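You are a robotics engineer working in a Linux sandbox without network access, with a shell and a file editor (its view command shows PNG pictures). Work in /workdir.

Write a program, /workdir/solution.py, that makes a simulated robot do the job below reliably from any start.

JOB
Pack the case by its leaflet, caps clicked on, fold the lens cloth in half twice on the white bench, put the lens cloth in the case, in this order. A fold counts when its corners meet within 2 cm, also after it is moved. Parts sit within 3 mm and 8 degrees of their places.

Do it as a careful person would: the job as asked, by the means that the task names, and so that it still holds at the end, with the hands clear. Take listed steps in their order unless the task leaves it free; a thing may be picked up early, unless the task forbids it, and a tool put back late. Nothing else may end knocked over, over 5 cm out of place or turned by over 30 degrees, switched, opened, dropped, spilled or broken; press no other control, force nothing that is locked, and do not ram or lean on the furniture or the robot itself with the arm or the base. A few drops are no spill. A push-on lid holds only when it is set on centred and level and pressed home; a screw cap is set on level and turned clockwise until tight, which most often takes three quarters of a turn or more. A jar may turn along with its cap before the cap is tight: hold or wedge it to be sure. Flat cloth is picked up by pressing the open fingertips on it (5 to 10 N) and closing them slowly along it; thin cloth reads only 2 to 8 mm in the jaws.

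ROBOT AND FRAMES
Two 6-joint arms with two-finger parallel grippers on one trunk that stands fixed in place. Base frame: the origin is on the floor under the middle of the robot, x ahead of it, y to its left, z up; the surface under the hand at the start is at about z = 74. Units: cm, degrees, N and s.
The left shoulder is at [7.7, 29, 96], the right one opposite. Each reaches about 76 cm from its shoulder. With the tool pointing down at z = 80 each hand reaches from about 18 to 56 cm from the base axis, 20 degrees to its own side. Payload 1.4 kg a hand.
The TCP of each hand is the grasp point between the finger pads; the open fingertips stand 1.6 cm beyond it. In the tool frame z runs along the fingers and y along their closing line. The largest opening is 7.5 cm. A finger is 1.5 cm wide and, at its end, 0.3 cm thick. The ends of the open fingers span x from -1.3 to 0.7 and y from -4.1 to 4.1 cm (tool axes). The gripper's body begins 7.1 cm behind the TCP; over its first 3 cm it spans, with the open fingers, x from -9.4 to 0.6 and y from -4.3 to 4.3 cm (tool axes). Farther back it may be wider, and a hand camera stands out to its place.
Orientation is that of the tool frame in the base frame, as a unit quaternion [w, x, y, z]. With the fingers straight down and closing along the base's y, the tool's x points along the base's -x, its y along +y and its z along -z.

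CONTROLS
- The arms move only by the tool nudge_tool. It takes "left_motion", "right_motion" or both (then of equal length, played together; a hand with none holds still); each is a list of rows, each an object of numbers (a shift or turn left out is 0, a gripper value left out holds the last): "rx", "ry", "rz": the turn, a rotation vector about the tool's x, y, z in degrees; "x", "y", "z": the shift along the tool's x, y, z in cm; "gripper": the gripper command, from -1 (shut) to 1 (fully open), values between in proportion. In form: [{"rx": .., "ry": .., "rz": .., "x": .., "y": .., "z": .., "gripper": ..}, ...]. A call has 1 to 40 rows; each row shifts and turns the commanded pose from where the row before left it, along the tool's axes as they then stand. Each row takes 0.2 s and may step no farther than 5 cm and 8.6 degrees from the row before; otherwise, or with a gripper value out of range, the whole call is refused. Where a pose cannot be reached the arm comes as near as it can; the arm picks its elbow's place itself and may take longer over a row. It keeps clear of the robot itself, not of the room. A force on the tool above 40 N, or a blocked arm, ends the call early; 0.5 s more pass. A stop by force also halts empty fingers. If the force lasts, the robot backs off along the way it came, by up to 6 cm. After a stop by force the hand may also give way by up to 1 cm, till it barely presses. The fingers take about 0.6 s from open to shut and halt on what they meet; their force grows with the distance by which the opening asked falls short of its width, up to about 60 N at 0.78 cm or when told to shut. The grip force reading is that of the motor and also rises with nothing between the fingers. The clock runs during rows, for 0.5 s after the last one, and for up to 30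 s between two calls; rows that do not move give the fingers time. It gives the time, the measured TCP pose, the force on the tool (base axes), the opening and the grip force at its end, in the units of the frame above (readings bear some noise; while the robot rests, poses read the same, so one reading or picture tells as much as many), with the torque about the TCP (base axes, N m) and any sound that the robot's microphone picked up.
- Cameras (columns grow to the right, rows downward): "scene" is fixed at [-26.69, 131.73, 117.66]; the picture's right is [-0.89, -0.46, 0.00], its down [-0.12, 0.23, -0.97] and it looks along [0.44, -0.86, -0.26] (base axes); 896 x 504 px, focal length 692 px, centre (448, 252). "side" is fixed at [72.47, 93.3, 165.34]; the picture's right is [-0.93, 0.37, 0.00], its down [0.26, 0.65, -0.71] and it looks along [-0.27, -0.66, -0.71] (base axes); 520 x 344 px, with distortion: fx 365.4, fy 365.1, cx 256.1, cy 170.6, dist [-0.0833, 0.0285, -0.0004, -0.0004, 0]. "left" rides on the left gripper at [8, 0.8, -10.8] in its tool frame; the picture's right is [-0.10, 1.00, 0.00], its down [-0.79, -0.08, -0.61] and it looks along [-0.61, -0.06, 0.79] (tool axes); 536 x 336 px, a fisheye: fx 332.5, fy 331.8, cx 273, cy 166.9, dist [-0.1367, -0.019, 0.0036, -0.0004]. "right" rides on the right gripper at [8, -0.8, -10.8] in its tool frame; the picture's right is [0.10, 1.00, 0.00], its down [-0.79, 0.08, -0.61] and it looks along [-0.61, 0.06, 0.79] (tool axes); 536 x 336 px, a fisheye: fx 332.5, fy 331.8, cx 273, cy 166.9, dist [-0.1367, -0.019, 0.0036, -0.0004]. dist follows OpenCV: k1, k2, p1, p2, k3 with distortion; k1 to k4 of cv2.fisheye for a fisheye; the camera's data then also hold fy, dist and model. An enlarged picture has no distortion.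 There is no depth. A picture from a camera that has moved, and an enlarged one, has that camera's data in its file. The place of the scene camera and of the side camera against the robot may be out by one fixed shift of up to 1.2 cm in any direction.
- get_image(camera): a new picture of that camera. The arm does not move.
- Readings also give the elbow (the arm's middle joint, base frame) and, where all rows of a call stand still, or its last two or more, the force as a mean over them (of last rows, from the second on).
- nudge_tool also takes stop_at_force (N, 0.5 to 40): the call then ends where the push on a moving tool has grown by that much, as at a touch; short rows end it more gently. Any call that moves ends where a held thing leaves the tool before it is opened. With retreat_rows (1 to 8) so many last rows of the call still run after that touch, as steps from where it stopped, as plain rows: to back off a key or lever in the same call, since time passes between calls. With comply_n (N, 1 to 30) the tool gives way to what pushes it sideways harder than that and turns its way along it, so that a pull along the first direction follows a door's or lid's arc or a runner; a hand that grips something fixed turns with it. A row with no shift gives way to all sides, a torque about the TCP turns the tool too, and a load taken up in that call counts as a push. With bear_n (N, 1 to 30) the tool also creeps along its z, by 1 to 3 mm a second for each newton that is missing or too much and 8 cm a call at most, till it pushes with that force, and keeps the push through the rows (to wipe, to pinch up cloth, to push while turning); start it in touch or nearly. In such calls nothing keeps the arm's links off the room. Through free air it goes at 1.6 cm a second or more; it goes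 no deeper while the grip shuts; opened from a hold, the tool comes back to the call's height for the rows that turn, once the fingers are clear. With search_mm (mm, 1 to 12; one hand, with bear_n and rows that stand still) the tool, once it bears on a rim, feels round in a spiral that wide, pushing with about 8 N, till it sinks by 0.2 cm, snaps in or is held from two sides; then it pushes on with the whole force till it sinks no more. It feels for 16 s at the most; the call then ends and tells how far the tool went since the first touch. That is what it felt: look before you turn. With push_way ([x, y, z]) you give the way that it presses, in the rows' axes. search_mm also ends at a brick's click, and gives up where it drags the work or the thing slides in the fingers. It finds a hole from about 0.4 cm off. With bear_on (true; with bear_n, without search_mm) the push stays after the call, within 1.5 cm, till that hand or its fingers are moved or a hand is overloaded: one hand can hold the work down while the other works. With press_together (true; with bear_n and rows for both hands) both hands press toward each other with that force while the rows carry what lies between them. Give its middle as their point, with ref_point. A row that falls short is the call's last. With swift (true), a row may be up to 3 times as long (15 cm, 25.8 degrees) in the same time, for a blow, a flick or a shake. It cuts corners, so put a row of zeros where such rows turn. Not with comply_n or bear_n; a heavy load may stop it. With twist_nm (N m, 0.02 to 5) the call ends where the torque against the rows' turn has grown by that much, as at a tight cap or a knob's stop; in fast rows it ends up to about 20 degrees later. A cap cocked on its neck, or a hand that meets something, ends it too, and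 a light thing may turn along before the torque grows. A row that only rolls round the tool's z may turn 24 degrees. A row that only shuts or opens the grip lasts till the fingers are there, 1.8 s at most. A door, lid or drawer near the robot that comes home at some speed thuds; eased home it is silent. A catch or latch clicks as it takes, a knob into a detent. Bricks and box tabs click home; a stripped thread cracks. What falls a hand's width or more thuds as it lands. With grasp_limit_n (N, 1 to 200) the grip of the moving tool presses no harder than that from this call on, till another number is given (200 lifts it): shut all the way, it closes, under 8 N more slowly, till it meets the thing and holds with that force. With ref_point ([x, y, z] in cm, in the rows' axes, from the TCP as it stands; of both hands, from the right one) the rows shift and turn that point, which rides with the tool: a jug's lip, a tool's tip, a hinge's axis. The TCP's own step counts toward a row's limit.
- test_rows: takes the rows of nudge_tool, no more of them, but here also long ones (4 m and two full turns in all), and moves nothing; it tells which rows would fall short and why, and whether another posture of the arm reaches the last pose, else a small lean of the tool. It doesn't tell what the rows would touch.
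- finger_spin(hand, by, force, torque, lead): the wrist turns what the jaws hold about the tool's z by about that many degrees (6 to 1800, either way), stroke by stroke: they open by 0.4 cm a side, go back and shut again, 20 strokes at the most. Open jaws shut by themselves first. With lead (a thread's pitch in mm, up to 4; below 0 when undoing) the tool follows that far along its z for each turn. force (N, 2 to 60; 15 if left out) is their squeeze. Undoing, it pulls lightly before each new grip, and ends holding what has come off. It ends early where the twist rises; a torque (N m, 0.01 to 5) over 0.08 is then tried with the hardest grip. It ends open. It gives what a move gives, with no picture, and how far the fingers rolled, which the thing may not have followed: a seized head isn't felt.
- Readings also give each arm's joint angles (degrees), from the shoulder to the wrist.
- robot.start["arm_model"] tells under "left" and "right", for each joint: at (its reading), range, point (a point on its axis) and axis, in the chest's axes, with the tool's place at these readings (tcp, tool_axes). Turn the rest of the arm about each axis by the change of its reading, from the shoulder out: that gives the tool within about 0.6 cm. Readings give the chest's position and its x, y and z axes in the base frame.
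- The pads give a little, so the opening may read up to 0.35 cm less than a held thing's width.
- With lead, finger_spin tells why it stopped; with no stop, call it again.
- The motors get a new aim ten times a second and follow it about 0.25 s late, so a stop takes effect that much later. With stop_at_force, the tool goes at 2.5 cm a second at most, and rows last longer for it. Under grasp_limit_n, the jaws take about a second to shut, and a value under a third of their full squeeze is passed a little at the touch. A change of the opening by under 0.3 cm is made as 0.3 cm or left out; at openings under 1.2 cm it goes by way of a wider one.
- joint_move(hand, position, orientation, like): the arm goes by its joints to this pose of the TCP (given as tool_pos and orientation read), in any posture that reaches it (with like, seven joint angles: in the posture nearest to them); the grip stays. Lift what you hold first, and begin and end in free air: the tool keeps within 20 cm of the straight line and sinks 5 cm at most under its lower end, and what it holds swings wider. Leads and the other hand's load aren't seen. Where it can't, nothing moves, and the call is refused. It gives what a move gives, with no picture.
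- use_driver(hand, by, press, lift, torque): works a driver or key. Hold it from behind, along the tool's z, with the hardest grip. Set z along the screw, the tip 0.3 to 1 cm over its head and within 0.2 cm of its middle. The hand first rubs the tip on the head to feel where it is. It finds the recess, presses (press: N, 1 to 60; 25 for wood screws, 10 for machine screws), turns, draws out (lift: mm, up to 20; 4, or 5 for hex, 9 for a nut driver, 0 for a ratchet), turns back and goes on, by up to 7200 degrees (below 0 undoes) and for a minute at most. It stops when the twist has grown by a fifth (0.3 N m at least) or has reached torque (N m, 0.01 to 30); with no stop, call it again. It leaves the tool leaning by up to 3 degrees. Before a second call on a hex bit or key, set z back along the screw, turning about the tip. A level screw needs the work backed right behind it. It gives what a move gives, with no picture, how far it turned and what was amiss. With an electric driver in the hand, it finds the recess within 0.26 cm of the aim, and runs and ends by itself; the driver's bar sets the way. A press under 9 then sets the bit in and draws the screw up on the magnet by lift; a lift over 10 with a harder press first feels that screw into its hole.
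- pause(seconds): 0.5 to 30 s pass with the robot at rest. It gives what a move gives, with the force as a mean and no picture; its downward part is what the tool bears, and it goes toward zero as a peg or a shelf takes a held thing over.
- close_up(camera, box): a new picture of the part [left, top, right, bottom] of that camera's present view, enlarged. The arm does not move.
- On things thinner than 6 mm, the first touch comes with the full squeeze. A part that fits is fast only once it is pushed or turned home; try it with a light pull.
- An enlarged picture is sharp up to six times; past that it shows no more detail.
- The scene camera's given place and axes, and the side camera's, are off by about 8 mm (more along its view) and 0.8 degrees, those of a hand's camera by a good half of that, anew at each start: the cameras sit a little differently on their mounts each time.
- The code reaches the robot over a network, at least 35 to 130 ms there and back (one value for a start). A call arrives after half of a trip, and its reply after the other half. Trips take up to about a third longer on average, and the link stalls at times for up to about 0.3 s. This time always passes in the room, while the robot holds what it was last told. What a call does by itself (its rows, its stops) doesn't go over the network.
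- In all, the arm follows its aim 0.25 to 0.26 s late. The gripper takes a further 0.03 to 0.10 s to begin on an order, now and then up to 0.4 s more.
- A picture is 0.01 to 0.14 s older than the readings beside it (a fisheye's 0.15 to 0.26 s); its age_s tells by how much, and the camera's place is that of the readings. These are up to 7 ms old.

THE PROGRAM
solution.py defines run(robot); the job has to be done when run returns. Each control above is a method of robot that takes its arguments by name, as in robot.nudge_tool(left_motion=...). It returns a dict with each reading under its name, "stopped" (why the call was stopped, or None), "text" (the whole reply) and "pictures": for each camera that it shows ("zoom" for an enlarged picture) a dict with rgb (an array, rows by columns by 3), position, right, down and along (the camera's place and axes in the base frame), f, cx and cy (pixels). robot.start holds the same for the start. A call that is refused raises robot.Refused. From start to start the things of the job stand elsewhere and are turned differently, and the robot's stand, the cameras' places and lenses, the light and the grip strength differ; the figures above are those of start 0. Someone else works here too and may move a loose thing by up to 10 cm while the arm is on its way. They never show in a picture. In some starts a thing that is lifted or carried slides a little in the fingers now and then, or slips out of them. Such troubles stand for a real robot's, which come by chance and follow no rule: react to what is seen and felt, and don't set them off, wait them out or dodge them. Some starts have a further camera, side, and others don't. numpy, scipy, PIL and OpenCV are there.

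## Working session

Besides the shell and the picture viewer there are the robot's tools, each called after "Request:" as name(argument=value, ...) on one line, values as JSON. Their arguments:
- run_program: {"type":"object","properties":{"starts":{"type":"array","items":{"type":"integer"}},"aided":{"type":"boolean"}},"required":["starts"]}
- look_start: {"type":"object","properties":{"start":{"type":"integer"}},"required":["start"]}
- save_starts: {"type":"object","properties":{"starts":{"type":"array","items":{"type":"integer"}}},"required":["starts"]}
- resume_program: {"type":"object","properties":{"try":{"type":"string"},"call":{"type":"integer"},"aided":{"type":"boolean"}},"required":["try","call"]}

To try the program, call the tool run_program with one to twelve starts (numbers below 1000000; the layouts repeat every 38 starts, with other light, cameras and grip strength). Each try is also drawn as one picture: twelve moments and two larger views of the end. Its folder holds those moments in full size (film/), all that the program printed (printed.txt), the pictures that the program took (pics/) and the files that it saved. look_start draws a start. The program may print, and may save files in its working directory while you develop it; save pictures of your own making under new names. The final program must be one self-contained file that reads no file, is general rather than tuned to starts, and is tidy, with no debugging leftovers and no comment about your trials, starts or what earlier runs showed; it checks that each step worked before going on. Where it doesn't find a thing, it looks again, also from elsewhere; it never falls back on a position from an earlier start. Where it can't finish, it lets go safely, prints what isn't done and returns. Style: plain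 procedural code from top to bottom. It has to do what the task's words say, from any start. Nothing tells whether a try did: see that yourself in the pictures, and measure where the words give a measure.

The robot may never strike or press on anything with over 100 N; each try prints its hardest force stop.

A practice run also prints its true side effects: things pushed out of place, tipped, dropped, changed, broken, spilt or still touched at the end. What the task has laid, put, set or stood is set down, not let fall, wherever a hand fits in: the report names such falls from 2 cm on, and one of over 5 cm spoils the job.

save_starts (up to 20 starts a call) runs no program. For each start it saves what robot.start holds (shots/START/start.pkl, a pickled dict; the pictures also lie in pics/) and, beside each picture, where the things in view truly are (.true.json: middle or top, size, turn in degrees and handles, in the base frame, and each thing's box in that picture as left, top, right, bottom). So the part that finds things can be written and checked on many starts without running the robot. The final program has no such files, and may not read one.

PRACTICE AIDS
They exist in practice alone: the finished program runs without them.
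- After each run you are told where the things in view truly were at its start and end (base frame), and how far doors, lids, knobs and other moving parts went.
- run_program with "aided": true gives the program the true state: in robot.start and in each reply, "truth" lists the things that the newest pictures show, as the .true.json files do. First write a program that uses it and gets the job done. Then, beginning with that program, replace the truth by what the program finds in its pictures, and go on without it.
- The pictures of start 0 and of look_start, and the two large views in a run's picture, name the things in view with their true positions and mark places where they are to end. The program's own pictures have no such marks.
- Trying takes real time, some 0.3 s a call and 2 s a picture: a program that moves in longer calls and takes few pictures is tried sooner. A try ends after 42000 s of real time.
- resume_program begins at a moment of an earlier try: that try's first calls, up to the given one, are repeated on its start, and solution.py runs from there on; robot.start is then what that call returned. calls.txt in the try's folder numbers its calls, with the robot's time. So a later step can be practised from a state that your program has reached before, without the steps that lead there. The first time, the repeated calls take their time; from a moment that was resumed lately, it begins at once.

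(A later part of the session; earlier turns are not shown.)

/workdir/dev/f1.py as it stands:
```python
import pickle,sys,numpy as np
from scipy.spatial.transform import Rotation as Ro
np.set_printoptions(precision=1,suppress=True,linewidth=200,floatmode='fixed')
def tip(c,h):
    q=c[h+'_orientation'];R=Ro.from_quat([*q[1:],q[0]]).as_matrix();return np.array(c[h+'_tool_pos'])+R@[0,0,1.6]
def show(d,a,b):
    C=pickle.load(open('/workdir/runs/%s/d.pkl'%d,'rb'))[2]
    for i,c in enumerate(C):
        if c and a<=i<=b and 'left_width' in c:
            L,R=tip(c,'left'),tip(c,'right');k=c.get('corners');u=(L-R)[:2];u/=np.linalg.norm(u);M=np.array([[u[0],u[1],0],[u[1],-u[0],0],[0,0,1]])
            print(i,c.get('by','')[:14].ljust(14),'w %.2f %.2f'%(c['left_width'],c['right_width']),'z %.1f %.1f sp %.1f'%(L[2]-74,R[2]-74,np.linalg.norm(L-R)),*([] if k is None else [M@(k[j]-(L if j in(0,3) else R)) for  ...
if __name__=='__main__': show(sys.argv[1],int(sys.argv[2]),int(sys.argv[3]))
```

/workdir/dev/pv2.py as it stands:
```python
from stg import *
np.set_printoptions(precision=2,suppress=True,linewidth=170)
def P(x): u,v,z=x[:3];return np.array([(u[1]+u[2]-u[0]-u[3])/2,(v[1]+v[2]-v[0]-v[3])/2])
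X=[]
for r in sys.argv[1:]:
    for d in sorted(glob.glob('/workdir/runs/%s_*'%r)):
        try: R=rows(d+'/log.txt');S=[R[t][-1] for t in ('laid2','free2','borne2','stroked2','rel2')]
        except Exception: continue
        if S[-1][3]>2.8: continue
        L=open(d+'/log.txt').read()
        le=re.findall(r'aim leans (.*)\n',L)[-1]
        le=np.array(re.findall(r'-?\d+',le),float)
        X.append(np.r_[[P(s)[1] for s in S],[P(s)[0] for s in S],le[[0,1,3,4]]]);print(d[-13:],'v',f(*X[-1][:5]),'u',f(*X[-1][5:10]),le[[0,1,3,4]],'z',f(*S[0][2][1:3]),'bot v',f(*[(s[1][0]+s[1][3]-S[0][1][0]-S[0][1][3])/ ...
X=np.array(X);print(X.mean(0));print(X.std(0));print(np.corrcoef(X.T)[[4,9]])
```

Request:
run_program(starts=[4374,4377,4379,4381,4386,4392,4396,4398,4400,4401,4403,4407], aided=true)

```text
start 4374: the program ran to its end; ended at 322 s after 159 calls; force stops 0; side effects: none; picture: runs/124_start4374/film.png
truly, at the start (base frame, cm): polish tin middle [31.2, -34.3, 75.6], turned -82.0 degrees; eye loupe middle [37.9, -22.4, 75.8], turned -93.0 degrees; lens brush middle [37.7, -28.2, 77.8], turned 51.0 degrees; dust blower middle [34.0, -43.2, 78.6], turned 106.0 degrees; swab tube middle [38.0, -8.8, 77.5], turned -84.0 degrees; lens cleaner middle [29.7, -26.4, 78.1], turned -116.0 degrees; cleaner cap middle [36.3, -3.0, 75.3], turned 171.0 degrees; swab cap middle [28.4, -4.0, 74.7], turned -64.0 degrees; polish cap middle [29.4, -19.3, 74.6], turned -78.0 degrees; lens cloth middle [47.6, 25.7, 74.0], its own corners [[33.2, 40.5, 74.1], [32.8, 12.4, 74.1], [61.1, 11.4, 74.1], [61.6, 39.5, 74.1]], 100% lying open; white bench top [59.0, -1.5, 74.0], turned -90.0 degrees; case top [53.0, -25.9, 74.5], turned -90.0 degrees;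 blue case middle [53.0, -19.5, 75.2], turned -90.0 degrees
truly, at the end (base frame, cm): polish tin middle [31.2, -34.3, 75.6], turned -82.0 degrees; eye loupe middle [37.9, -22.4, 75.8], turned -93.0 degrees; lens brush middle [37.7, -28.2, 77.8], turned 51.0 degrees; dust blower middle [34.0, -43.2, 78.6], turned 106.0 degrees; swab tube middle [38.0, -8.8, 77.5], turned -84.0 degrees; lens cleaner middle [29.7, -26.4, 78.1], turned -116.0 degrees; cleaner cap middle [36.3, -3.0, 75.3], turned 171.0 degrees; swab cap middle [28.4, -4.0, 74.7], turned -64.0 degrees; polish cap middle [29.4, -19.3, 74.6], turned -78.0 degrees; lens cloth middle [44.3, 14.9, 74.4], its own corners [[52.6, 20.0, 74.2], [52.9, 19.4, 74.9], [52.1, 20.0, 75.3], [51.7, 19.6, 74.1]], 27% lying open; white bench top [59.0, -1.5, 74.0], turned -90.0 degrees; case top [53.0, -25.9, 74.5], turned -90.0 degrees; lamp hood middle [47.5, 78.0, 76.8], turned -90.0 degrees
fold 1 gap 0.5 0.1 shear -0.3 -0.3 rel2 1.5/1.2

start 4377: the program ran to its end; ended at 322 s after 174 calls; force stops 0; side effects: none; picture: runs/124_start4377/film.png
truly, at the start (base frame, cm): polish tin middle [43.4, -37.6, 75.6], turned 42.0 degrees; eye loupe middle [34.4, -46.5, 75.8], turned 152.0 degrees; lens brush middle [44.0, -51.9, 77.8], turned -9.0 degrees; dust blower middle [35.2, -36.9, 78.6], turned -162.0 degrees; swab tube middle [35.6, -5.1, 77.5], turned -11.0 degrees; lens cleaner middle [41.9, -13.5, 78.1], turned -81.0 degrees; cleaner cap middle [32.6, -11.4, 75.3], turned 15.0 degrees; swab cap middle [36.3, -22.3, 74.7], turned -86.0 degrees; polish cap middle [42.9, -28.5, 74.6], turned -90.0 degrees; lens cloth middle [51.3, 12.5, 74.0], its own corners [[39.1,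 29.1, 74.1], [34.8, 1.3, 74.1], [62.7, -3.5, 74.1], [67.0, 24.3, 74.1]], 100% lying open; white bench top [64.0, -11.5, 74.0], turned -90.0 degrees; case top [58.0, -35.9, 74.5], turned -90.0 degrees; blue case middle [58.0, -29.5, 75.2], turned -90.0 degrees
truly, at the end (base frame, cm): polish tin middle [43.4, -37.6, 75.6], turned 42.0 degrees; eye loupe middle [34.4, -46.5, 75.8], turned 152.0 degrees; lens brush middle [44.0, -51.9, 77.8], turned -9.0 degrees; dust blower middle [35.2, -36.9, 78.6], turned -162.0 degrees; swab tube middle [35.6, -5.1, 77.5], turned -11.0 degrees; lens cleaner middle [41.9, -13.5, 78.1], turned -81.0 degrees; cleaner cap middle [32.6, -11.4, 75.3], turned 15.0 degrees; swab cap middle [36.3, -22.3, 74.7], turned -86.0 degrees; polish cap middle [42.9, -28.5, 74.6], turned -90.0 degrees; lens cloth middle [44.5, 18.5, 74.5], its own corners [[52.3, 24.0, 74.2], [52.9, 22.9, 75.3], [52.3, 23.5, 75.4], [51.7, 23.7, 74.1]], 27% lying open; white bench top [64.0, -11.5, 74.0], turned -90.0 degrees; case top [58.0, -35.9, 74.5], turned -90.0 degrees; spot lens middle [42.5, 71.5, 74.5], turned -90.0 degrees; lamp hood middle [52.5, 68.0, 76.8], turned -90.0 degrees
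fold 1 gap -0.2 -1.1 shear -0.5 -0.6 rel2 1.9/1.4

start 4379: the program ran to its end; ended at 331 s after 170 calls; force stops 0; side effects: none; picture: runs/124_start4379/film.png
truly, at the start (base frame, cm): polish tin middle [53.3, -41.5, 75.6], turned -95.0 degrees; eye loupe middle [44.3, -42.1, 75.8], turned -132.0 degrees; lens brush middle [38.7, -37.8, 77.8], turned -90.0 degrees; dust blower middle [41.2, -32.2, 78.6], turned -104.0 degrees; swab tube middle [43.7, -1.0, 77.5], turned 175.0 degrees; lens cleaner middle [43.8, -10.0, 78.1], turned -67.0 degrees; cleaner cap middle [37.1, -3.0, 75.3], turned 165.0 degrees; swab cap middle [37.5, -13.6, 74.7], turned -15.0 degrees; polish cap middle [40.8, -20.0, 74.6], turned -3.0 degrees; lens cloth middle [46.6, 22.4, 74.0], its own corners [[30.4, 35.2, 74.1], [33.7, 7.2, 74.1], [61.9, 10.1, 74.1], [58.6, 38.0, 74.1]], 100% lying open; white bench top [64.0, -1.5, 74.0], turned -90.0 degrees; case top [58.0, -25.9, 74.5], turned -90.0 degrees; blue case middle [58.0, -19.5, 75.2], turned -90.0 degrees
truly, at the end (base frame, cm): polish tin middle [53.3, -41.5, 75.6], turned -95.0 degrees; eye loupe middle [44.3, -42.1, 75.8], turned -132.0 degrees; lens brush middle [38.7, -37.8, 77.8], turned -90.0 degrees; dust blower middle [41.2, -32.2, 78.6], turned -104.0 degrees; swab tube middle [43.7, -1.0, 77.5], turned 175.0 degrees; lens cleaner middle [43.8, -10.0, 78.1], turned -67.0 degrees; cleaner cap middle [37.1, -3.0, 75.3], turned 165.0 degrees; swab cap middle [37.5, -13.6, 74.7], turned -15.0 degrees; polish cap middle [40.8, -20.0, 74.6], turned -3.0 degrees; lens cloth middle [43.4, 12.2, 74.5], its own corners [[50.4, 18.5, 74.2], [50.5, 18.7, 75.0], [49.6, 19.1, 75.3],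 [50.0, 18.5, 74.1]], 27% lying open; white bench top [64.0, -1.5, 74.0], turned -90.0 degrees; case top [58.0, -25.9, 74.5], turned -90.0 degrees
fold 1 gap 0.0 -0.2 shear -0.5 -0.4 rel2 1.5/1.0

start 4381: the program ran to its end; ended at 317 s after 167 calls; force stops 0; side effects: none; picture: runs/124_start4381/film.png
truly, at the start (base frame, cm): polish tin middle [38.0, -22.0, 75.6], turned -149.0 degrees; eye loupe middle [39.4, -46.9, 75.8], turned -65.0 degrees; lens brush middle [28.4, -19.5, 77.8], turned 173.0 degrees; dust blower middle [30.0, -39.6, 78.6], turned -156.0 degrees; swab tube middle [38.0, -32.6, 77.5], turned -173.0 degrees; lens cleaner middle [34.2, -14.1, 78.1], turned 105.0 degrees; cleaner cap middle [33.0, -5.1, 75.3], turned 153.0 degrees; swab cap middle [38.8, -6.2, 74.7], turned -56.0 degrees; polish cap middle [29.2, -28.3, 74.6], turned 79.0 degrees; lens cloth middle [51.2, 20.3, 74.0], its own corners [[39.4, 37.3, 74.1], [34.4, 9.7, 74.1], [62.2, 4.1, 74.1], [67.3, 31.7, 74.1]], 100% lying open; white bench top [59.0, -6.5, 74.0], turned -90.0 degrees; case top [53.0, -30.9, 74.5], turned -90.0 degrees; blue case middle [53.0, -24.5, 75.2], turned -90.0 degrees
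truly, at the end (base frame, cm): polish tin middle [38.0, -22.0, 75.6], turned -149.0 degrees; eye loupe middle [39.4, -46.9, 75.8], turned -65.0 degrees; lens brush middle [28.4, -19.5, 77.8], turned 173.0 degrees; dust blower middle [30.0, -39.6, 78.6], turned -156.0 degrees; swab tube middle [38.0, -32.6, 77.5], turned -173.0 degrees; lens cleaner middle [34.2, -14.1, 78.1], turned 105.0 degrees; cleaner cap middle [33.0, -5.1, 75.3], turned 153.0 degrees; swab cap middle [38.8, -6.2, 74.7], turned -56.0 degrees; polish cap middle [29.2, -28.3, 74.6], turned 79.0 degrees; lens cloth middle [40.8, 12.7, 74.3], its own corners [[48.5, 19.4, 74.2], [48.1, 19.0, 74.9], [47.0, 18.9, 75.3], [47.3, 19.1, 74.1]], 27% lying open; white bench top [59.0, -6.5, 74.0], turned -90.0 degrees; case top [53.0, -30.9, 74.5], turned -90.0 degrees; lamp hood middle [47.5, 73.0, 76.8], turned -90.0 degrees; spot lens middle [37.5, 76.5, 74.5], turned -90.0 degrees
fold 1 gap 0.0 0.0 shear -0.5 -0.5 rel2 1.9/1.6

start 4386: the program ran to its end; ended at 319 s after 159 calls; force stops 0; side effects: none; picture: runs/124_start4386/film.png
truly, at the start (base frame, cm): polish tin middle [29.6, -48.2, 75.6], turned -25.0 degrees; eye loupe middle [34.9, -38.5, 75.8], turned -33.0 degrees; lens brush middle [37.1, -10.3, 77.8], turned -92.0 degrees; dust blower middle [47.9, -50.8, 78.6], turned 155.0 degrees; swab tube middle [39.2, -18.5, 77.5], turned -17.0 degrees; lens cleaner middle [38.2, -27.8, 78.1], turned 75.0 degrees; cleaner cap middle [28.9, -7.1, 75.3], turned 17.0 degrees; swab cap middle [32.0, -21.4, 74.7], turned -118.0 degrees; polish cap middle [30.3, -27.8, 74.6], turned 95.0 degrees; lens cloth middle [44.5, 19.3, 74.0], its own corners [[28.4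, 32.2, 74.1], [31.5, 4.2, 74.1], [59.7, 6.9, 74.1], [56.6, 34.8, 74.1]], 100% lying open; white bench top [59.0, -6.5, 74.0], turned -90.0 degrees; case top [53.0, -30.9, 74.5], turned -90.0 degrees; blue case middle [53.0, -24.5, 75.2], turned -90.0 degrees
truly, at the end (base frame, cm): polish tin middle [29.6, -48.2, 75.6], turned -25.0 degrees; eye loupe middle [34.9, -38.5, 75.8], turned -33.0 degrees; lens brush middle [37.1, -10.3, 77.8], turned -92.0 degrees; dust blower middle [47.9, -50.8, 78.6], turned 155.0 degrees; swab tube middle [39.2, -18.5, 77.5], turned -17.0 degrees; lens cleaner middle [38.2, -27.8, 78.1], turned 75.0 degrees; cleaner cap middle [28.9, -7.1, 75.3], turned 17.0 degrees; swab cap middle [32.0, -21.4, 74.7], turned -118.0 degrees; polish cap middle [30.3, -27.8, 74.6], turned 95.0 degrees; lens cloth middle [42.4, 16.9, 74.4], its own corners [[49.6, 23.5, 74.2], [49.5, 23.2, 75.1], [48.8, 23.6, 75.3], [49.1, 23.1, 74.1]], 27% lying open; white bench top [59.0, -6.5, 74.0], turned -90.0 degrees; case top [53.0, -30.9, 74.5], turned -90.0 degrees; lamp hood middle [47.5, 73.0, 76.8], turned -90.0 degrees; spot lens middle [37.5, 76.5, 74.5], turned -90.0 degrees
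fold 1 gap 0.2 -0.2 shear -0.4 -0.4 rel2 1.4/0.8

start 4392: the program ran to its end; ended at 303 s after 154 calls; force stops 0; side effects: none; picture: runs/124_start4392/film.png
truly, at the start (base frame, cm): polish tin middle [49.0, -54.1, 75.6], turned -162.0 degrees; eye loupe middle [41.4, -50.0, 75.8], turned 3.0 degrees; lens brush middle [36.5, -15.7, 77.8], turned -137.0 degrees; dust blower middle [50.1, -47.1, 78.6], turned 0.0 degrees; swab tube middle [35.7, -32.0, 77.5], turned -96.0 degrees; lens cleaner middle [36.0, -7.7, 78.1], turned 35.0 degrees; cleaner cap middle [29.1, -2.5, 75.3], turned 54.0 degrees; swab cap middle [29.4, -8.0, 74.7], turned -114.0 degrees; polish cap middle [28.9, -26.9, 74.6], turned -93.0 degrees; lens cloth middle [45.4, 16.6, 74.0], its own corners [[27.5, 26.9, 74.1], [34.8, -0.2, 74.1], [62.3, 6.6, 74.1], [55.1, 33.8, 74.1]], 100% lying open; white bench top [59.0, -6.5, 74.0], turned -90.0 degrees; case top [53.0, -30.9, 74.5], turned -90.0 degrees; blue case middle [53.0, -24.5, 75.2], turned -90.0 degrees
truly, at the end (base frame, cm): polish tin middle [49.0, -54.1, 75.6], turned -162.0 degrees; eye loupe middle [41.4, -50.0, 75.8], turned 3.0 degrees; lens brush middle [36.5, -15.7, 77.8], turned -137.0 degrees; dust blower middle [50.1, -47.1, 78.6], turned 0.0 degrees; swab tube middle [35.7, -32.0, 77.5], turned -96.0 degrees; lens cleaner middle [36.0, -7.7, 78.1], turned 35.0 degrees; cleaner cap middle [29.1, -2.5, 75.3], turned 54.0 degrees; swab cap middle [29.4, -8.0, 74.7], turned -114.0 degrees; polish cap middle [28.9, -26.9, 74.6], turned -93.0 degrees; lens cloth middle [41.8, 20.9, 74.6], its own corners [[49.5, 27.5, 74.1], [48.9, 26.9, 74.3], [48.0, 26.9, 75.5], [48.1, 27.1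, 74.1]], 25% lying open; white bench top [59.0, -6.5, 74.0], turned -90.0 degrees; case top [53.0, -30.9, 74.5], turned -90.0 degrees; lamp hood middle [47.5, 73.0, 76.8], turned -90.0 degrees; spot lens middle [37.5, 76.5, 74.5], turned -90.0 degrees
fold 1 gap 0.1 -0.1 shear -0.6 -0.5 rel2 2.1/1.6

start 4396: the program ran to its end; ended at 307 s after 160 calls; force stops 0; side effects: none; picture: runs/124_start4396/film.png
truly, at the start (base frame, cm): polish tin middle [24.5, -43.8, 75.6], turned -166.0 degrees; eye loupe middle [31.7, -46.7, 75.8], turned -68.0 degrees; lens brush middle [36.9, -8.7, 77.8], turned 71.0 degrees; dust blower middle [27.4, -25.4, 78.6], turned -96.0 degrees; swab tube middle [21.1, -27.7, 77.5], turned 174.0 degrees; lens cleaner middle [30.7, -11.7, 78.1], turned -71.0 degrees; cleaner cap middle [26.6, -4.8, 75.3], turned -125.0 degrees; swab cap middle [34.0, -21.5, 74.7], turned 68.0 degrees; polish cap middle [30.3, -33.4, 74.6], turned 87.0 degrees; lens cloth middle [45.2, 15.0, 74.0], its own corners [[28.1, 26.5, 74.1], [33.5, -1.1, 74.1], [61.4, 3.9, 74.1], [56.0, 31.5, 74.1]], 100% lying open; white bench top [54.0, -11.5, 74.0], turned -90.0 degrees; case top [48.0, -35.9, 74.5], turned -90.0 degrees; blue case middle [48.0, -29.5, 75.2], turned -90.0 degrees; leaflet middle [72.5, -25.2, 87.3], turned -81.0 degrees
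truly, at the end (base frame, cm): polish tin middle [24.5, -43.8, 75.6], turned -166.0 degrees; eye loupe middle [31.7, -46.7, 75.8], turned -68.0 degrees; lens brush middle [36.9, -8.7, 77.8], turned 71.0 degrees; dust blower middle [27.4, -25.4, 78.6], turned -96.0 degrees; swab tube middle [21.1, -27.7, 77.5], turned 174.0 degrees; lens cleaner middle [30.7, -11.7, 78.1], turned -71.0 degrees; cleaner cap middle [26.6, -4.8, 75.3], turned -125.0 degrees; swab cap middle [34.0, -21.5, 74.7], turned 68.0 degrees; polish cap middle [30.3, -33.4, 74.6], turned 87.0 degrees; lens cloth middle [42.0, 17.2, 74.4], its own corners [[49.2, 24.0, 74.2], [49.4, 23.4, 74.9], [48.6, 23.6, 75.2], [48.4, 23.7, 74.1]], 27% lying open; white bench top [54.0, -11.5, 74.0], turned -90.0 degrees; case top [48.0, -35.9, 74.5], turned -90.0 degrees; lamp hood middle [42.5, 68.0, 76.8], turned -90.0 degrees; spot lens middle [32.5, 71.5, 74.5], turned -90.0 degrees; blue case middle [48.0, -29.5, 75.2], turned -90.0 degrees; lamp hood middle [52.5, 68.0, 76.8], turned -90.0 degrees
fold 1 gap 0.0 0.0 shear -0.5 -0.5 rel2 1.3/1.0

start 4398: the program ran to its end; ended at 315 s after 166 calls; force stops 0; side effects: none; picture: runs/124_start4398/film.png
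truly, at the start (base frame, cm): polish tin middle [31.9, -49.0, 75.6], turned 156.0 degrees; eye loupe middle [27.2, -8.5, 75.8], turned -173.0 degrees; lens brush middle [28.0, -39.9, 77.8], turned 86.0 degrees; dust blower middle [27.3, -31.8, 78.6], turned -60.0 degrees; swab tube middle [22.6, -0.5, 77.5], turned 57.0 degrees; lens cleaner middle [34.0, -23.5, 78.1], turned -11.0 degrees; cleaner cap middle [20.8, -12.0, 75.3], turned 12.0 degrees; swab cap middle [34.5, -6.0, 74.7], turned -114.0 degrees; polish cap middle [25.0, -22.5, 74.6], turned -104.0 degrees; lens cloth middle [37.3, 14.9, 74.0], its own corners [[20.5, 26.9, 74.1], [25.1, -0.9, 74.1], [53.2, 3.3, 74.1], [48.6, 31.1, 74.1]], 100% lying open; white bench top [54.0, -6.5, 74.0], turned -90.0 degrees; case top [48.0, -30.9, 74.5], turned -90.0 degrees; blue case middle [48.0, -24.5, 75.2], turned -90.0 degrees
truly, at the end (base frame, cm): polish tin middle [31.9, -49.0, 75.6], turned 156.0 degrees; eye loupe middle [27.2, -8.5, 75.8], turned -173.0 degrees; lens brush middle [28.0, -39.9, 77.8], turned 86.0 degrees; dust blower middle [27.3, -31.8, 78.6], turned -60.0 degrees; swab tube middle [22.6, -0.5, 77.5], turned 57.0 degrees; lens cleaner middle [34.0, -23.5, 78.1], turned -11.0 degrees; cleaner cap middle [20.8, -12.0, 75.3], turned 12.0 degrees; swab cap middle [34.5, -6.0, 74.7], turned -114.0 degrees; polish cap middle [25.0, -22.5, 74.6], turned -104.0 degrees; lens cloth middle [41.8, 20.3, 74.4], its own corners [[49.8, 26.3, 74.2], [49.5, 25.9, 74.9], [48.8, 26.2, 75.3], [49.3, 25.5, 74.1]], 27% lying open; white bench top [54.0, -6.5, 74.0], turned -90.0 degrees; case top [48.0, -30.9, 74.5], turned -90.0 degrees; lamp hood middle [42.5, 73.0, 76.8], turned -90.0 degrees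; spot lens middle [32.5, 76.5, 74.5], turned -90.0 degrees; blue case middle [48.0, -24.5, 75.2], turned -90.0 degrees; lamp hood middle [52.5, 73.0, 76.8], turned -90.0 degrees
fold 1 gap 0.9 -0.2 shear -0.1 -0.1 rel2 1.5/1.0

start 4400: the program ran to its end; ended at 304 s after 159 calls; force stops 0; side effects: none; picture: runs/124_start4400/film.png
truly, at the start (base frame, cm): polish tin middle [40.2, -47.1, 75.6], turned -83.0 degrees; eye loupe middle [38.0, -30.1, 75.8], turned 155.0 degrees; lens brush middle [36.6, -22.4, 77.8], turned -58.0 degrees; dust blower middle [31.2, -43.0, 78.6], turned -77.0 degrees; swab tube middle [24.5, -21.0, 77.5], turned 141.0 degrees; lens cleaner middle [35.8, -13.5, 78.1], turned 143.0 degrees; cleaner cap middle [41.7, -3.5, 75.3], turned -29.0 degrees; swab cap middle [30.8, -3.3, 74.7], turned 1.0 degrees; polish cap middle [30.8, -22.9, 74.6], turned -96.0 degrees; lens cloth middle [46.5, 15.8, 74.0], its own corners [[27.8, 24.5, 74.1], [37.6, -1.7, 74.1], [64.3, 7.4, 74.1], [54.6, 33.8, 74.1]], 100% lying open; white bench top [59.0, -6.5, 74.0], turned -90.0 degrees; case top [53.0, -30.9, 74.5], turned -90.0 degrees; blue case middle [53.0, -24.5, 75.2], turned -90.0 degrees
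truly, at the end (base frame, cm): polish tin middle [40.2, -47.1, 75.6], turned -83.0 degrees; eye loupe middle [38.0, -30.1, 75.8], turned 155.0 degrees; lens brush middle [36.6, -22.4, 77.8], turned -58.0 degrees; dust blower middle [31.2, -43.0, 78.6], turned -77.0 degrees; swab tube middle [24.5, -21.0, 77.5], turned 141.0 degrees; lens cleaner middle [35.8, -13.5, 78.1], turned 143.0 degrees; cleaner cap middle [41.7, -3.5, 75.3], turned -29.0 degrees; swab cap middle [30.8, -3.3, 74.7], turned 1.0 degrees; polish cap middle [30.8, -22.9, 74.6], turned -96.0 degrees; lens cloth middle [42.1, 16.6, 74.4], its own corners [[49.6, 22.9, 74.2], [49.2, 22.8, 75.1], [48.6, 23.0, 75.4], [49.1, 22.7, 74.1]], 26% lying open; white bench top [59.0, -6.5, 74.0], turned -90.0 degrees; case top [53.0, -30.9, 74.5], turned -90.0 degrees; lamp hood middle [47.5, 73.0, 76.8], turned -90.0 degrees; spot lens middle [37.5, 76.5, 74.5], turned -90.0 degrees
fold 1 gap -0.1 -0.4 shear -0.2 -0.3 rel2 1.6/1.0

start 4401: the program ran to its end; ended at 366 s after 198 calls; force stops 0; side effects: none; picture: runs/124_start4401/film.png
truly, at the start (base frame, cm): polish tin middle [51.3, -58.2, 75.6], turned 174.0 degrees; eye loupe middle [38.6, -42.1, 75.8], turned 130.0 degrees; lens brush middle [39.8, -29.0, 77.8], turned 91.0 degrees; dust blower middle [46.3, -45.0, 78.6], turned 27.0 degrees; swab tube middle [38.0, -14.0, 77.5], turned -73.0 degrees; lens cleaner middle [47.5, -13.6, 78.1], turned 67.0 degrees; cleaner cap middle [39.0, -5.4, 75.3], turned 16.0 degrees; swab cap middle [46.6, -23.0, 74.7], turned 4.0 degrees; polish cap middle [37.8, -34.8, 74.6], turned -165.0 degrees; lens cloth middle [61.0, 10.7, 74.0], its own corners [[45.4, 24.2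, 74.1], [47.4, -3.8, 74.1], [75.7, -2.4, 74.1], [73.8, 25.7, 74.1]], 100% lying open; white bench top [69.0, -11.5, 74.0], turned -90.0 degrees; case top [63.0, -35.9, 74.5], turned -90.0 degrees
truly, at the end (base frame, cm): polish tin middle [51.3, -58.2, 75.6], turned 174.0 degrees; eye loupe middle [38.6, -42.1, 75.8], turned 130.0 degrees; lens brush middle [39.8, -29.0, 77.8], turned 91.0 degrees; dust blower middle [46.3, -45.0, 78.6], turned 27.0 degrees; swab tube middle [38.0, -14.0, 77.5], turned -73.0 degrees; lens cleaner middle [47.5, -13.6, 78.1], turned 67.0 degrees; cleaner cap middle [39.0, -5.4, 75.3], turned 16.0 degrees; swab cap middle [46.6, -23.0, 74.7], turned 4.0 degrees; polish cap middle [37.8, -34.8, 74.6], turned -165.0 degrees; lens cloth middle [45.2, 17.6, 74.4], its own corners [[51.7, 25.4, 74.1], [51.6, 24.8, 75.2], [50.5, 24.6, 74.3], [51.6, 24.0, 74.1]], 27% lying open; white bench top [69.0, -11.5, 74.0], turned -90.0 degrees; case top [63.0, -35.9, 74.5], turned -90.0 degrees; spot lens middle [47.5, 71.5, 74.5], turned -90.0 degrees; lamp hood middle [57.5, 68.0, 76.8], turned -90.0 degrees
fold 1 gap -0.6 -0.1 shear -0.7 -0.7 rel2 1.5/1.4

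start 4403: the program ran to its end; ended at 338 s after 170 calls; force stops 0; side effects: none; picture: runs/124_start4403/film.png
truly, at the start (base frame, cm): polish tin middle [53.5, -48.6, 75.6], turned -31.0 degrees; eye loupe middle [34.9, -36.9, 75.8], turned 24.0 degrees; lens brush middle [44.1, -18.2, 77.8], turned -146.0 degrees; dust blower middle [42.5, -24.7, 78.6], turned -19.0 degrees; swab tube middle [43.8, -45.5, 77.5], turned 70.0 degrees; lens cleaner middle [44.2, -5.4, 78.1], turned 149.0 degrees; cleaner cap middle [39.0, -12.3, 75.3], turned -94.0 degrees; swab cap middle [32.2, -6.5, 74.7], turned 108.0 degrees; polish cap middle [35.4, -26.6, 74.6], turned -93.0 degrees; lens cloth middle [48.3, 18.5, 74.0], its own corners [[30.3, 28.5, 74.1], [38.0, 1.5, 74.1], [65.4, 8.8, 74.1], [57.7, 35.8, 74.1]], 100% lying open; white bench top [64.0, -6.5, 74.0], turned -90.0 degrees; case top [58.0, -30.9, 74.5], turned -90.0 degrees; blue case middle [58.0, -24.5, 75.2], turned -90.0 degrees
truly, at the end (base frame, cm): polish tin middle [53.5, -48.6, 75.6], turned -31.0 degrees; eye loupe middle [34.9, -36.9, 75.8], turned 24.0 degrees; lens brush middle [44.1, -18.2, 77.8], turned -146.0 degrees; dust blower middle [42.5, -24.7, 78.6], turned -19.0 degrees; swab tube middle [43.8, -45.5, 77.5], turned 70.0 degrees; lens cleaner middle [44.2, -5.4, 78.1], turned 149.0 degrees; cleaner cap middle [39.0, -12.3, 75.3], turned -94.0 degrees; swab cap middle [32.2, -6.5, 74.7], turned 108.0 degrees; polish cap middle [35.4, -26.6, 74.6], turned -93.0 degrees; lens cloth middle [42.7, 10.0, 74.4], its own corners [[49.4, 16.6, 74.1], [49.6, 16.8, 74.9], [49.1, 17.0, 75.3], [49.1, 16.1, 74.1]], 27% lying open; white bench top [64.0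, -6.5, 74.0], turned -90.0 degrees; case top [58.0, -30.9, 74.5], turned -90.0 degrees; spot lens middle [42.5, 76.5, 74.5], turned -90.0 degrees; lamp hood middle [52.5, 73.0, 76.8], turned -90.0 degrees
fold 1 gap 0.3 -0.3 shear -0.1 -0.2 rel2 1.5/0.9

start 4407: the program ran to its end; ended at 345 s after 177 calls; force stops 0; side effects: none; picture: runs/124_start4407/film.png
truly, at the start (base frame, cm): polish tin middle [39.8, -46.5, 75.6], turned 29.0 degrees; eye loupe middle [27.1, -30.8, 75.8], turned 98.0 degrees; lens brush middle [32.3, -48.7, 77.8], turned 157.0 degrees; dust blower middle [25.4, -47.4, 78.6], turned -102.0 degrees; swab tube middle [34.0, -21.8, 77.5], turned -12.0 degrees; lens cleaner middle [32.8, -6.8, 78.1], turned 87.0 degrees; cleaner cap middle [27.2, -4.9, 75.3], turned 129.0 degrees; swab cap middle [31.9, -12.5, 74.7], turned 155.0 degrees; polish cap middle [25.6, -22.6, 74.6], turned -92.0 degrees; lens cloth middle [40.9, 20.4, 74.0], its own corners [[30.1, 38.1, 74.1], [23.5, 10.7, 74.1], [51.0, 3.6, 74.1], [57.5, 31.0, 74.1]], 100% lying open; white bench top [54.0, -6.5, 74.0], turned -90.0 degrees; case top [48.0, -30.9, 74.5], turned -90.0 degrees; blue case middle [48.0, -24.5, 75.2], turned -90.0 degrees
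truly, at the end (base frame, cm): polish tin middle [39.8, -46.5, 75.6], turned 29.0 degrees; eye loupe middle [27.1, -30.8, 75.8], turned 98.0 degrees; lens brush middle [32.3, -48.7, 77.8], turned 157.0 degrees; dust blower middle [25.4, -47.4, 78.6], turned -102.0 degrees; swab tube middle [34.0, -21.8, 77.5], turned -12.0 degrees; lens cleaner middle [32.8, -6.8, 78.1], turned 87.0 degrees; cleaner cap middle [27.2, -4.9, 75.3], turned 129.0 degrees; swab cap middle [31.9, -12.5, 74.7], turned 155.0 degrees; polish cap middle [25.6, -22.6, 74.6], turned -92.0 degrees; lens cloth middle [36.3, 18.5, 74.3], its own corners [[40.2, 27.9, 74.2], [41.7, 25.7, 75.4], [40.8, 26.0, 75.2], [40.2, 27.0, 74.1]], 28% lying open; white bench top [54.0, -6.5, 74.0], turned -90.0 degrees; case top [48.0, -30.9, 74.5], turned -90.0 degrees; lamp hood middle [42.5, 73.0, 76.8], turned -90.0 degrees; spot lens middle [32.5, 76.5, 74.5], turned -90.0 degrees; blue case middle [48.0, -24.5, 75.2], turned -90.0 degrees; lamp hood middle [52.5, 73.0, 76.8], turned -90.0 degrees
fold 1 gap 0.8 -0.2 shear 0.1 0.2 rel2 2.9/2.7
```

```bash
cd /workdir/dev; python3 stg.py 124; python3 pv2.py 124 2>/dev/null; for d in ../runs/124_*; do echo ${d: -4} $(grep 'aim other' $d/log.txt | sed -n 4p | cut -c10-32) '|' $(grep 'aim far' $d/log.txt | tr '\n' ' ' | sed 's/aim far//g'); done; grep -v '^   !' ../runs/124_start4407/log.txt | cut -c1-170 | tail -32
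```

```text
124:4374 |st +.3 +.5 n +.1 |sh +.2 +.6 z 0.3 0.1 w 0.44 0.46 |wa +.2 +.7 |rel 03 +.8 +.5 12 +.9 -.4 P +.4 -.0 z 0.9 1.3 = 1.5
124:4377 |st +.5 -.2 n -1.1 |sh +.3 +.1 z 0.4 0.1 w 0.30 0.36 |wa +.4 +.2 |rel 03 +.6 +.3 12 +.6 -.5 P +.7 -.6 z 1.3 1.4 = 1.9
124:4379 |st +.5 +.0 n -.2 |sh +.4 +.0 z 0.4 0.1 w 0.48 0.44 |wa +.3 +.0 |rel 03 +.4 +.0 12 +.9 -.4 P -.2 +.4 z 1.0 1.3 = 1.5
124:4381 |st +.5 +.0 n +.0 |sh +.5 +.2 z 0.8 0.1 w 0.51 0.46 |wa +.4 +.4 |rel 03 +1.2 +.3 12 +1.1 +.2 P -.4 -.3 z 0.9 1.3 = 1.9
124:4386 |st +.4 +.2 n -.2 |sh +.4 +.2 z 0.3 0.0 w 0.46 0.44 |wa +.3 +.3 |rel 03 +.5 +.4 12 +.7 -.4 P -.2 +.1 z 1.1 1.3 = 1.4
124:4392 |st +.6 +.1 n -.1 |sh +.6 +.1 z 3.2 0.1 w 0.30 0.35 |wa +.5 +.3 |rel 03 +1.4 +.4 12 +.9 +.0 P -.3 -.4 z 0.3 1.5 = 2.1
124:4396 |st +.5 +.0 n +.0 |sh +.4 +.1 z 0.3 0.1 w 0.51 0.47 |wa +.3 +.2 |rel 03 +.8 +.3 12 +.8 -.2 P +.2 -.3 z 0.9 1.2 = 1.3
124:4398 |st +.1 +.9 n -.2 |sh +.0 +.9 z 0.4 0.1 w 0.46 0.41 |wa +.1 +1.0 |rel 03 +.5 +.8 12 +.7 -.3 P -.4 +.1 z 0.9 1.3 = 1.5
124:4400 |st +.2 -.1 n -.4 |sh +.2 +.0 z 0.3 0.0 w 0.44 0.44 |wa +.2 +.1 |rel 03 +.5 +.2 12 +.6 -.2 P -.4 +.1 z 1.1 1.4 = 1.6
124:4401 |st +.7 -.5 n -.1 |sh +.0 +.7 z 1.0 1.4 w 0.36 0.41 |wa -.2 +1.5 |rel 03 +.0 +1.4 12 +1.1 +.2 P -.6 -.0 z 1.2 0.3 = 1.5
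124:4403 |st +.1 +.3 n -.3 |sh +.1 +.4 z 0.5 0.0 w 0.39 0.44 |wa +.1 +.4 |rel 03 +.3 +.5 12 +.5 -.2 P +.1 +.5 z 0.9 1.3 = 1.5
124:4407 |st -.2 +.8 n -.2 |sh -.2 +.8 z 0.9 1.0 w 0.34 0.38 |wa -.2 +.7 |rel 03 +.3 +.8 12 +.8 -.6 P +.5 -1.9 z 1.4 1.2 = 2.9
124_start4374 v -.3 -.0 -.0 +.0 -.0 u -3.7 -.4 -.3 +.2 +.4 [ 0. 35.  0. 40.] z +1.5 +1.3 bot v +.1 +.1 +.0 -.7
124_start4377 v -.4 -.4 -.4 -.4 -.6 u -2.9 -.9 -.8 +.4 +.7 [-12.  40.   0.  40.] z +1.7 +1.4 bot v -.0 -.0 +.2 -.6
124_start4379 v -.4 +.1 +.2 +.5 +.4 u -3.8 -1.7 -1.7 -.7 -.2 [ 0. 35.  0. 40.] z +1.3 +.9 bot v +.1 +.1 -.2 -1.3
124_start4381 v -.4 -.2 -.2 -.3 -.3 u -2.9 -1.3 -1.3 -.5 -.4 [ 0. 35.  0. 40.] z +1.6 +1.0 bot v +.1 +.1 +.1 -.2
124_start4386 v -.6 -.0 -.0 +.1 +.1 u -3.7 -1.3 -1.3 -.4 -.2 [ 0. 35.  0. 40.] z +1.5 +1.2 bot v -.0 +.2 +.1 -.7
124_start4392 v -.6 -.3 -.3 -.2 -.4 u -2.6 -1.0 -1.0 -.6 -.3 [ 0. 35.  0. 40.] z +4.1 +1.1 bot v -.1 +.0 +.0 -.1
124_start4396 v -.6 -.5 -.4 -.3 -.3 u -3.3 -.6 -.6 +.2 +.2 [ 0. 35.  0. 40.] z +1.0 +.7 bot v +.0 +.0 +.1 +.0
124_start4398 v -.1 +.2 +.3 +.2 +.1 u -3.5 -1.5 -1.5 -.5 -.4 [ 0. 35.  0. 40.] z +1.3 +1.0 bot v +.0 +.0 -.0 -.4
124_start4400 v -.7 -.0 +.0 +.2 +.1 u -3.8 -1.6 -1.7 -.7 -.4 [ 0. 35.  0. 40.] z +1.5 +1.1 bot v -.0 +.1 -.1 -.8
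124_start4401 v -.8 -.3 -.2 +.0 -.0 u -3.1 -1.1 -1.2 -.8 -.6 [ 0. 35.  0. 40.] z +2.1 +2.5 bot v -.0 +.2 +.2 -.0
124_start4403 v -.0 +.4 +.4 +.6 +.5 u -3.4 -1.2 -1.2 -.1 +.1 [ 0. 35.  0. 40.] z +1.5 +1.1 bot v -.0 -.0 -.1 -.3
[-0.44 -0.1  -0.07  0.04 -0.04 -3.33 -1.14 -1.14 -0.31 -0.11 -1.09 35.45  0.   40.  ]
[0.24 0.27 0.27 0.29 0.34 0.38 0.38 0.41 0.38 0.38 3.45 1.44 0.   0.  ]
[[ 0.36  0.89  0.93  0.98  1.   -0.72 -0.52 -0.51 -0.38 -0.3   0.52 -0.52   nan   nan]
 [ 0.39 -0.21 -0.22 -0.22 -0.3   0.05  0.6   0.64  0.94  1.   -0.67  0.67   nan   nan]]
4374 [47.74 5.72] 1.427793 | [50.65 21.5 ] None 3.0 [50.65 21.5 ] None 3.0 [50.65 21.5 ] [50.1 21.55] 3.0 [50.1 21.55] [50.26 21.58] 3.0 [50.26 21.58] None 3.0
4377 [48.37 9.17] 0.510510 | [51.2 23.99] None 2.9 [51.2 23.99] None 2.9 [51.2 23.99] None 2.9 [51.2 23.99] [51.1 25.79] 2.9 [51.1 25.79] None 2.9
4379 [48.97 4.16] 3.127192 | [48.81 19.94] None 3.0 [48.81 19.94] [48.21 20.4 ] 3.0 [48.21 20.4 ] [48.22 20.6 ] 3.0 [48.22 20.6 ] [48.37 20.65] 3.0 [48.37 20.65] None 3.0
4381 [47.32 4.12] -0.86563 | [48.04 20.16] None 3.2 [48.04 20.16] None 3.2 [48.04 20.16] [47.69 20.51] 3.2 [47.69 20.51] [47.74 20.66] 3.2 [47.74 20.66] None 3.2
4386 [48.59 9.03] 3.737442 | [47.73 24.19] None 3.1 [47.73 24.19] None 3.1 [47.73 24.19] [47.17 24.89] 3.1 [47.17 24.89] [47.37 25.09] 3.1 [47.37 25.09] None 3.1
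4392 [49.25 12.05] -0.32554 | [48.25 28.15] None 2.9 [48.25 28.15] None 2.9 [48.25 28.15] [48.95 29.25] 2.9 [48.95 29.25] [49.35 29.65] 2.9 [49.35 29.65] None 2.9
4396 [48.37 7.95] -1.78238 | [48.79 25.42] None 2.9 [48.79 25.42] [48.93 24.27] 2.9 [48.93 24.27] [48.87 23.92] 2.9 [48.87 23.92] [49.02 24.02] 2.9 [49.02 24.02] None 2.9
4398 [48.05 12.25] -1.70698 | [47.75 27.65] None 3.1 [47.75 27.65] [48.1 27.2] 3.1 [48.1 27.2] [48.3 27.25] 3.1 [48.3 27.25] [48.5 27.35] 3.1 [48.5 27.35] None 3.1
4400 [48.63 8.5 ] 4.086645 | [48.03 23.9 ] None 3.2 [48.03 23.9 ] None 3.2 [48.03 23.9 ] [47.38 24.51] 3.2 [47.38 24.51] [47.63 24.6 ] 3.2 [47.63 24.6 ] None 3.2
4401 [53. 9.5] 4.49135264 | [52.25 23.65] None 3.0 [52.25 23.65] None 3.0 [52.25 23.65] None 3.0 [52.25 23.65] [51.7 26.05] 3.0 [51.7 26.05] None 3.0
4403 [48.94 1.55] -2.44875 | [48.16 17.7 ] None 3.4 [48.16 17.7 ] [48.77 17.48] 3.4 [48.77 17.48] [48.86 17.58] 3.4 [48.86 17.58] [48.95 17.93] 3.4 [48.95 17.93] None 3.4
4407 None 0 9.8788011989169 | [40.53 25.33] None 3.0 [40.53 25.33] None 3.0 [40.53 25.33] None 3.0 [40.53 25.33] [38.62 27.61] 3.0 [38.62 27.61] None 3.0
cost look at the cloth 0.5
aim left [57.04 31.44] [30.22 38.12] 0.7596500682490618
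fold [45.16 10.94] 20 [-12.  25.   0.] [ 0. 15.  0.]
STAGE STRIP call 90 225.1 475 (array([42.65, 16.94]), 110.15761184692383, 14.415996551513672, 27.79612922668457)
strip   u [27.9 -0.2  0.  28.1] v [ 0.3 -0.2  0.  -0.5] z [0.2 0.1 0.1 0.1] max 28.3 w 7.5 7.5 [ 15.5 -13.8  16.7] 90
cost fold the strip 0.5
aim leans [ 0. 35.  0.] [ 0. 40.  0.]
cost look at the cloth 0.7
aim right [32.09  5.38] [32.39  5.12]
cost look at the cloth 0.9
aim left [27.12 18.91] [27.   18.66]
landed2 u [27.9 -0.2  0.  28.1] v [ 0.3 -0.2  0.  -0.5] z [0.2 0.1 0.1 0.1] max 28.3 w 5.88 5.89 [-0.4 -1.6 -0.1] 105
shut2   u [27.7  3.2  3.2 27.9] v [ 0.3 -1.4 -1.1 -0.5] z [0.2 0.9 1.  0.1] max 24.7 w 0.34 0.38 [ 2.4 -2.   0. ] 111
aim behind 0.0 0.0
lifted2 u [27.8  3.5  3.6 28. ] v [ 0.3 -1.2 -1.  -0.5] z [0.2 5.  5.  0.1] max 25.0 w 0.33 0.38 [ 2.9 -1.8  3.9] 114
way2    u [13.5 -1.3 -1.2 13.7] v [ 4.4 -0.8 -0.6  3.7] z [ 0.2 11.2 11.2  0.1] max 19.2 w 0.33 0.42 [-1.5 -1.6  9.9] 121
aim far [40.53 25.33] None 3.0
aim other None 0 9.878801198916904 10.078801198916903
aim far [40.53 25.33] None 3.0
aim other None 0 9.878801198916904 10.078801198916903
aim far [40.53 25.33] None 3.0
aim other None 0 9.878801198916904 10.078801198916903
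aim far [40.53 25.33] [38.62 27.61] 3.0
aim other None 0 9.878801198916904 10.078801198916903
aim far [38.62 27.61] None 3.0
aim other None 0 9.878801198916904 10.078801198916903
laid2   u [14.5 10.8 10.9 14.1] v [5.3 3.  3.3 4.5] z [0.1 1.9 2.  0.1] max 4.7 w 0.34 0.42 [10.1  2.4  0.8] 134
free2   u [14.5 14.6 12.9 14.1] v [5.3 2.8 3.6 4.5] z [0.2 1.6 1.7 0.1] max 2.9 w 3.5 3.51 [9.4 2.6 5.6] 139
borne2  u [14.3 14.6 12.9 14.1] v [5.6 3.  3.8 4.7] z [0.2 1.6 1.7 0.1] max 2.9 w 1.2 1.21 [ 7.1  2.4 -0. ] 152
stroked2 u [14.  14.8 13.4 13.7] v [5.5 3.  4.  4.7] z [0.2 1.4 1.1 0.1] max 2.9 w 7.2 7.24 [9.5 2.4 7.1] 154
rel2    u [14.5 15.2 14.4 14.2] v [5.2 2.6 3.2 4.4] z [0.2 1.4 1.2 0.1] max 2.9 w 1.2 7.24 [7.8 2.1 7.4] 163
STAGE PACKET call 170 336.4 821 (array([35.47, 18.6 ]), 106.11341857910156, 14.919465065002441, 14.092183113098145)
```

```bash
cd /workdir/dev; cat > zz.py <<'E'
import cv2,glob,sys,numpy as np
out=[]
for a in sys.argv[1:]:
    d='/workdir/runs/%s_start%s'%tuple(a.split(':'))
    row=np.hstack([cv2.resize(cv2.imread(f),(200,200)) for f in sorted(glob.glob(d+'/z*.png'))[-4:]]).copy();cv2.putText(row,a,(2,194),0,.5,(0,0,255),2);out.append(row)
n=len(out)//2
cv2.imwrite('/workdir/v/a.png',np.hstack([np.vstack(out[:n]),np.vstack(out[n:])]))
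E
python3 zz.py 124:4407 124:4392 124:4401 124:4377 124:4374 124:4381; python3 f1.py 124_start4407 103 122;  python3 f1.py 124_start4386 88 112
```

```text
103 follow glide   w 5.90 5.89 z 1.0 1.1 sp 8.1 [ 3.4 27.7 -0.8] [ 2.6 27.9 -0.9] [11.0 -0.4 -1.0] [11.2 -0.2 -1.0] 
104 press bear_dow w 5.88 5.89 z 0.9 1.2 sp 8.2 [ 3.3 27.7 -0.7] [ 2.5 27.9 -0.8] [11.0 -0.4 -1.1] [11.2 -0.2 -1.1] 
105 gather pucker  w 1.36 1.22 z 0.8 1.0 sp 8.3 [ 4.0 24.9 -0.6] [ 3.2 25.0 -0.7] [10.1 -0.7 -0.2] [10.4 -0.5 -0.1] 
106 press pucker   w 1.38 1.23 z 0.8 1.1 sp 8.2 [ 4.1 24.9 -0.6] [ 3.3 25.0 -0.7] [10.0 -0.7 -0.3] [10.2 -0.5 -0.3] 
107 press pucker   w 1.40 1.23 z 0.9 1.1 sp 8.1 [ 4.0 24.9 -0.7] [ 3.2 25.1 -0.8] [10.0 -0.7 -0.2] [10.2 -0.5 -0.4] 
108 follow scoop   w 0.34 0.38 z 1.0 1.2 sp 7.5 [ 3.6 24.4 -0.8] [ 2.8 24.6 -0.9] [ 9.4 -0.1 -0.3] [ 9.6 -0.1 -0.2] 
109 press scoop    w 0.34 0.38 z 1.0 1.2 sp 7.5 [ 3.7 24.4 -0.8] [ 2.9 24.6 -0.9] [ 9.3 -0.1 -0.3] [ 9.5 -0.1 -0.2] 
110 press scoop    w 0.34 0.38 z 1.0 1.2 sp 7.4 [ 3.4 24.5 -0.8] [ 2.6 24.7 -0.9] [ 9.3  0.0 -0.3] [ 9.5 -0.0 -0.2] 
111 follow glide_a w 0.33 0.38 z 5.1 4.5 sp 7.6 [ 3.0 24.2 -4.9] [ 2.2 24.3 -5.0] [ 9.5 -0.1  0.5] [ 9.7 -0.1  0.5] 
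116                w 0.33 0.42 z 12.0 11.7 sp 7.8 [  4.8  20.1 -11.8] [  4.0  20.2 -11.9] [9.8 0.0 0.2] [10.0  0.1  0.2] STOP
117                w 0.33 0.42 z 12.0 11.7 sp 7.9 [  4.8  20.1 -11.8] [  4.0  20.2 -11.9] [9.8 0.0 0.2] [10.0  0.1  0.2] 
118 follow move_li w 0.33 0.42 z 12.0 11.7 sp 7.9 [  4.7  20.2 -11.8] [  3.9  20.2 -11.9] [9.8 0.1 0.2] [10.0  0.1  0.2] 
119 follow move_li w 0.33 0.42 z 14.2 14.0 sp 7.6 [  5.3  18.3 -14.0] [  4.4  18.4 -14.1] [9.7 0.2 0.1] [9.9 0.2 0.1] 
120 follow move_li w 0.33 0.42 z 11.2 11.2 sp 7.8 [  6.5  14.8 -11.0] [  5.8  15.0 -11.1] [ 9.8 -0.2 -0.0] [10.0 -0.1 -0.0] 
121 follow move_li w 0.33 0.42 z 7.8 7.5 sp 7.9 [ 6.4  8.8 -7.6] [ 5.6  9.0 -7.7] [ 9.7 -0.3  0.4] [ 9.9 -0.3  0.4] 
88 follow glide   w 5.87 5.85 z 1.5 0.6 sp 8.3 [ 5.2 26.9 -1.3] [ 5.0 26.5 -1.4] [11.2 -1.2 -0.4] [11.3 -1.6 -0.5] 
89 settle land    w 5.87 5.85 z 1.8 0.6 sp 8.3 [ 5.5 26.7 -1.6] [ 5.3 26.4 -1.7] [11.1 -1.3 -0.4] [11.3 -1.7 -0.5] 
90 follow glide   w 5.87 5.85 z 0.6 0.6 sp 8.2 [ 4.8 27.2 -0.4] [ 4.5 26.8 -0.5] [11.2 -1.0 -0.4] [11.4 -1.4 -0.5] 
91 press bear_dow w 5.85 5.85 z 0.6 0.6 sp 8.3 [ 4.4 27.3 -0.4] [ 4.2 26.9 -0.5] [11.2 -0.9 -0.4] [11.4 -1.3 -0.5] 
92 gather pucker  w 1.21 1.17 z 0.4 0.5 sp 8.5 [ 4.3 24.5 -0.2] [ 4.1 24.1 -0.3] [10.8 -1.7  0.1] [11.1 -1.6 -0.4] 
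93 press pucker   w 1.21 1.19 z 0.4 0.6 sp 8.3 [ 4.6 24.5 -0.2] [ 4.4 24.1 -0.3] [10.6 -1.7 -0.1] [10.9 -1.7 -0.5] 
94 press pucker   w 1.21 1.12 z 0.5 0.6 sp 8.2 [ 4.3 24.6 -0.3] [ 4.0 24.2 -0.4] [10.7 -1.7 -0.1] [11.0 -1.6 -0.5] 
95 follow scoop   w 0.37 0.44 z 0.6 0.7 sp 7.8 [ 3.8 24.3 -0.4] [ 3.6 23.9 -0.5] [10.3 -1.4 -0.4] [10.7 -1.1 -0.7] 
96 press scoop    w 0.37 0.44 z 0.6 0.7 sp 7.7 [ 4.1 24.2 -0.4] [ 3.9 23.9 -0.5] [10.2 -1.4 -0.4] [10.6 -1.1 -0.7] 
97                w 0.46 0.44 z 0.6 0.7 sp 7.6 [ 4.1 24.3 -0.4] [ 3.9 23.9 -0.5] [10.1 -1.5 -0.4] [10.6 -1.2 -0.7] STOP
98                w 0.46 0.44 z 0.6 0.7 sp 7.6 [ 4.2 24.3 -0.4] [ 4.0 23.9 -0.5] [10.1 -1.5 -0.4] [10.6 -1.2 -0.7] 
99 press scoop    w 0.46 0.44 z 0.6 0.7 sp 7.7 [ 3.9 24.3 -0.4] [ 3.7 24.0 -0.5] [10.2 -1.4 -0.4] [10.7 -1.1 -0.7] 
100 follow glide_a w 0.46 0.44 z 4.6 4.3 sp 7.9 [ 4.0 23.8 -4.4] [ 3.8 23.5 -4.5] [10.3 -1.4 -0.1] [10.7 -1.2 -0.5] 
105 follow move_li w 0.46 0.44 z 14.1 13.3 sp 7.5 [  6.2  17.2 -13.9] [  5.9  16.8 -14.0] [10.0 -1.5  0.4] [10.4 -1.3  0.0] 
106 follow move_li w 0.46 0.44 z 11.1 10.3 sp 7.9 [  6.2  14.3 -10.9] [  5.9  14.0 -11.0] [10.1 -1.5  0.5] [10.7 -1.3  0.1] 
107 follow move_li w 0.46 0.44 z 7.5 6.8 sp 7.9 [ 4.3  9.4 -7.3] [ 3.9  9.1 -7.4] [10.2 -1.4  0.5] [10.6 -1.2  0.1] 
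109 follow move_li w 0.46 0.44 z 5.7 4.8 sp 7.9 [ 4.6  7.0 -5.5] [ 4.2  6.7 -5.6] [10.1 -1.6  0.7] [10.6 -1.4  0.3] 
111 follow move_li w 0.46 0.44 z 3.4 2.5 sp 7.9 [ 4.4  4.5 -3.2] [ 4.1  4.2 -3.3] [10.1 -1.6  0.7] [10.5 -1.4  0.3] 
```

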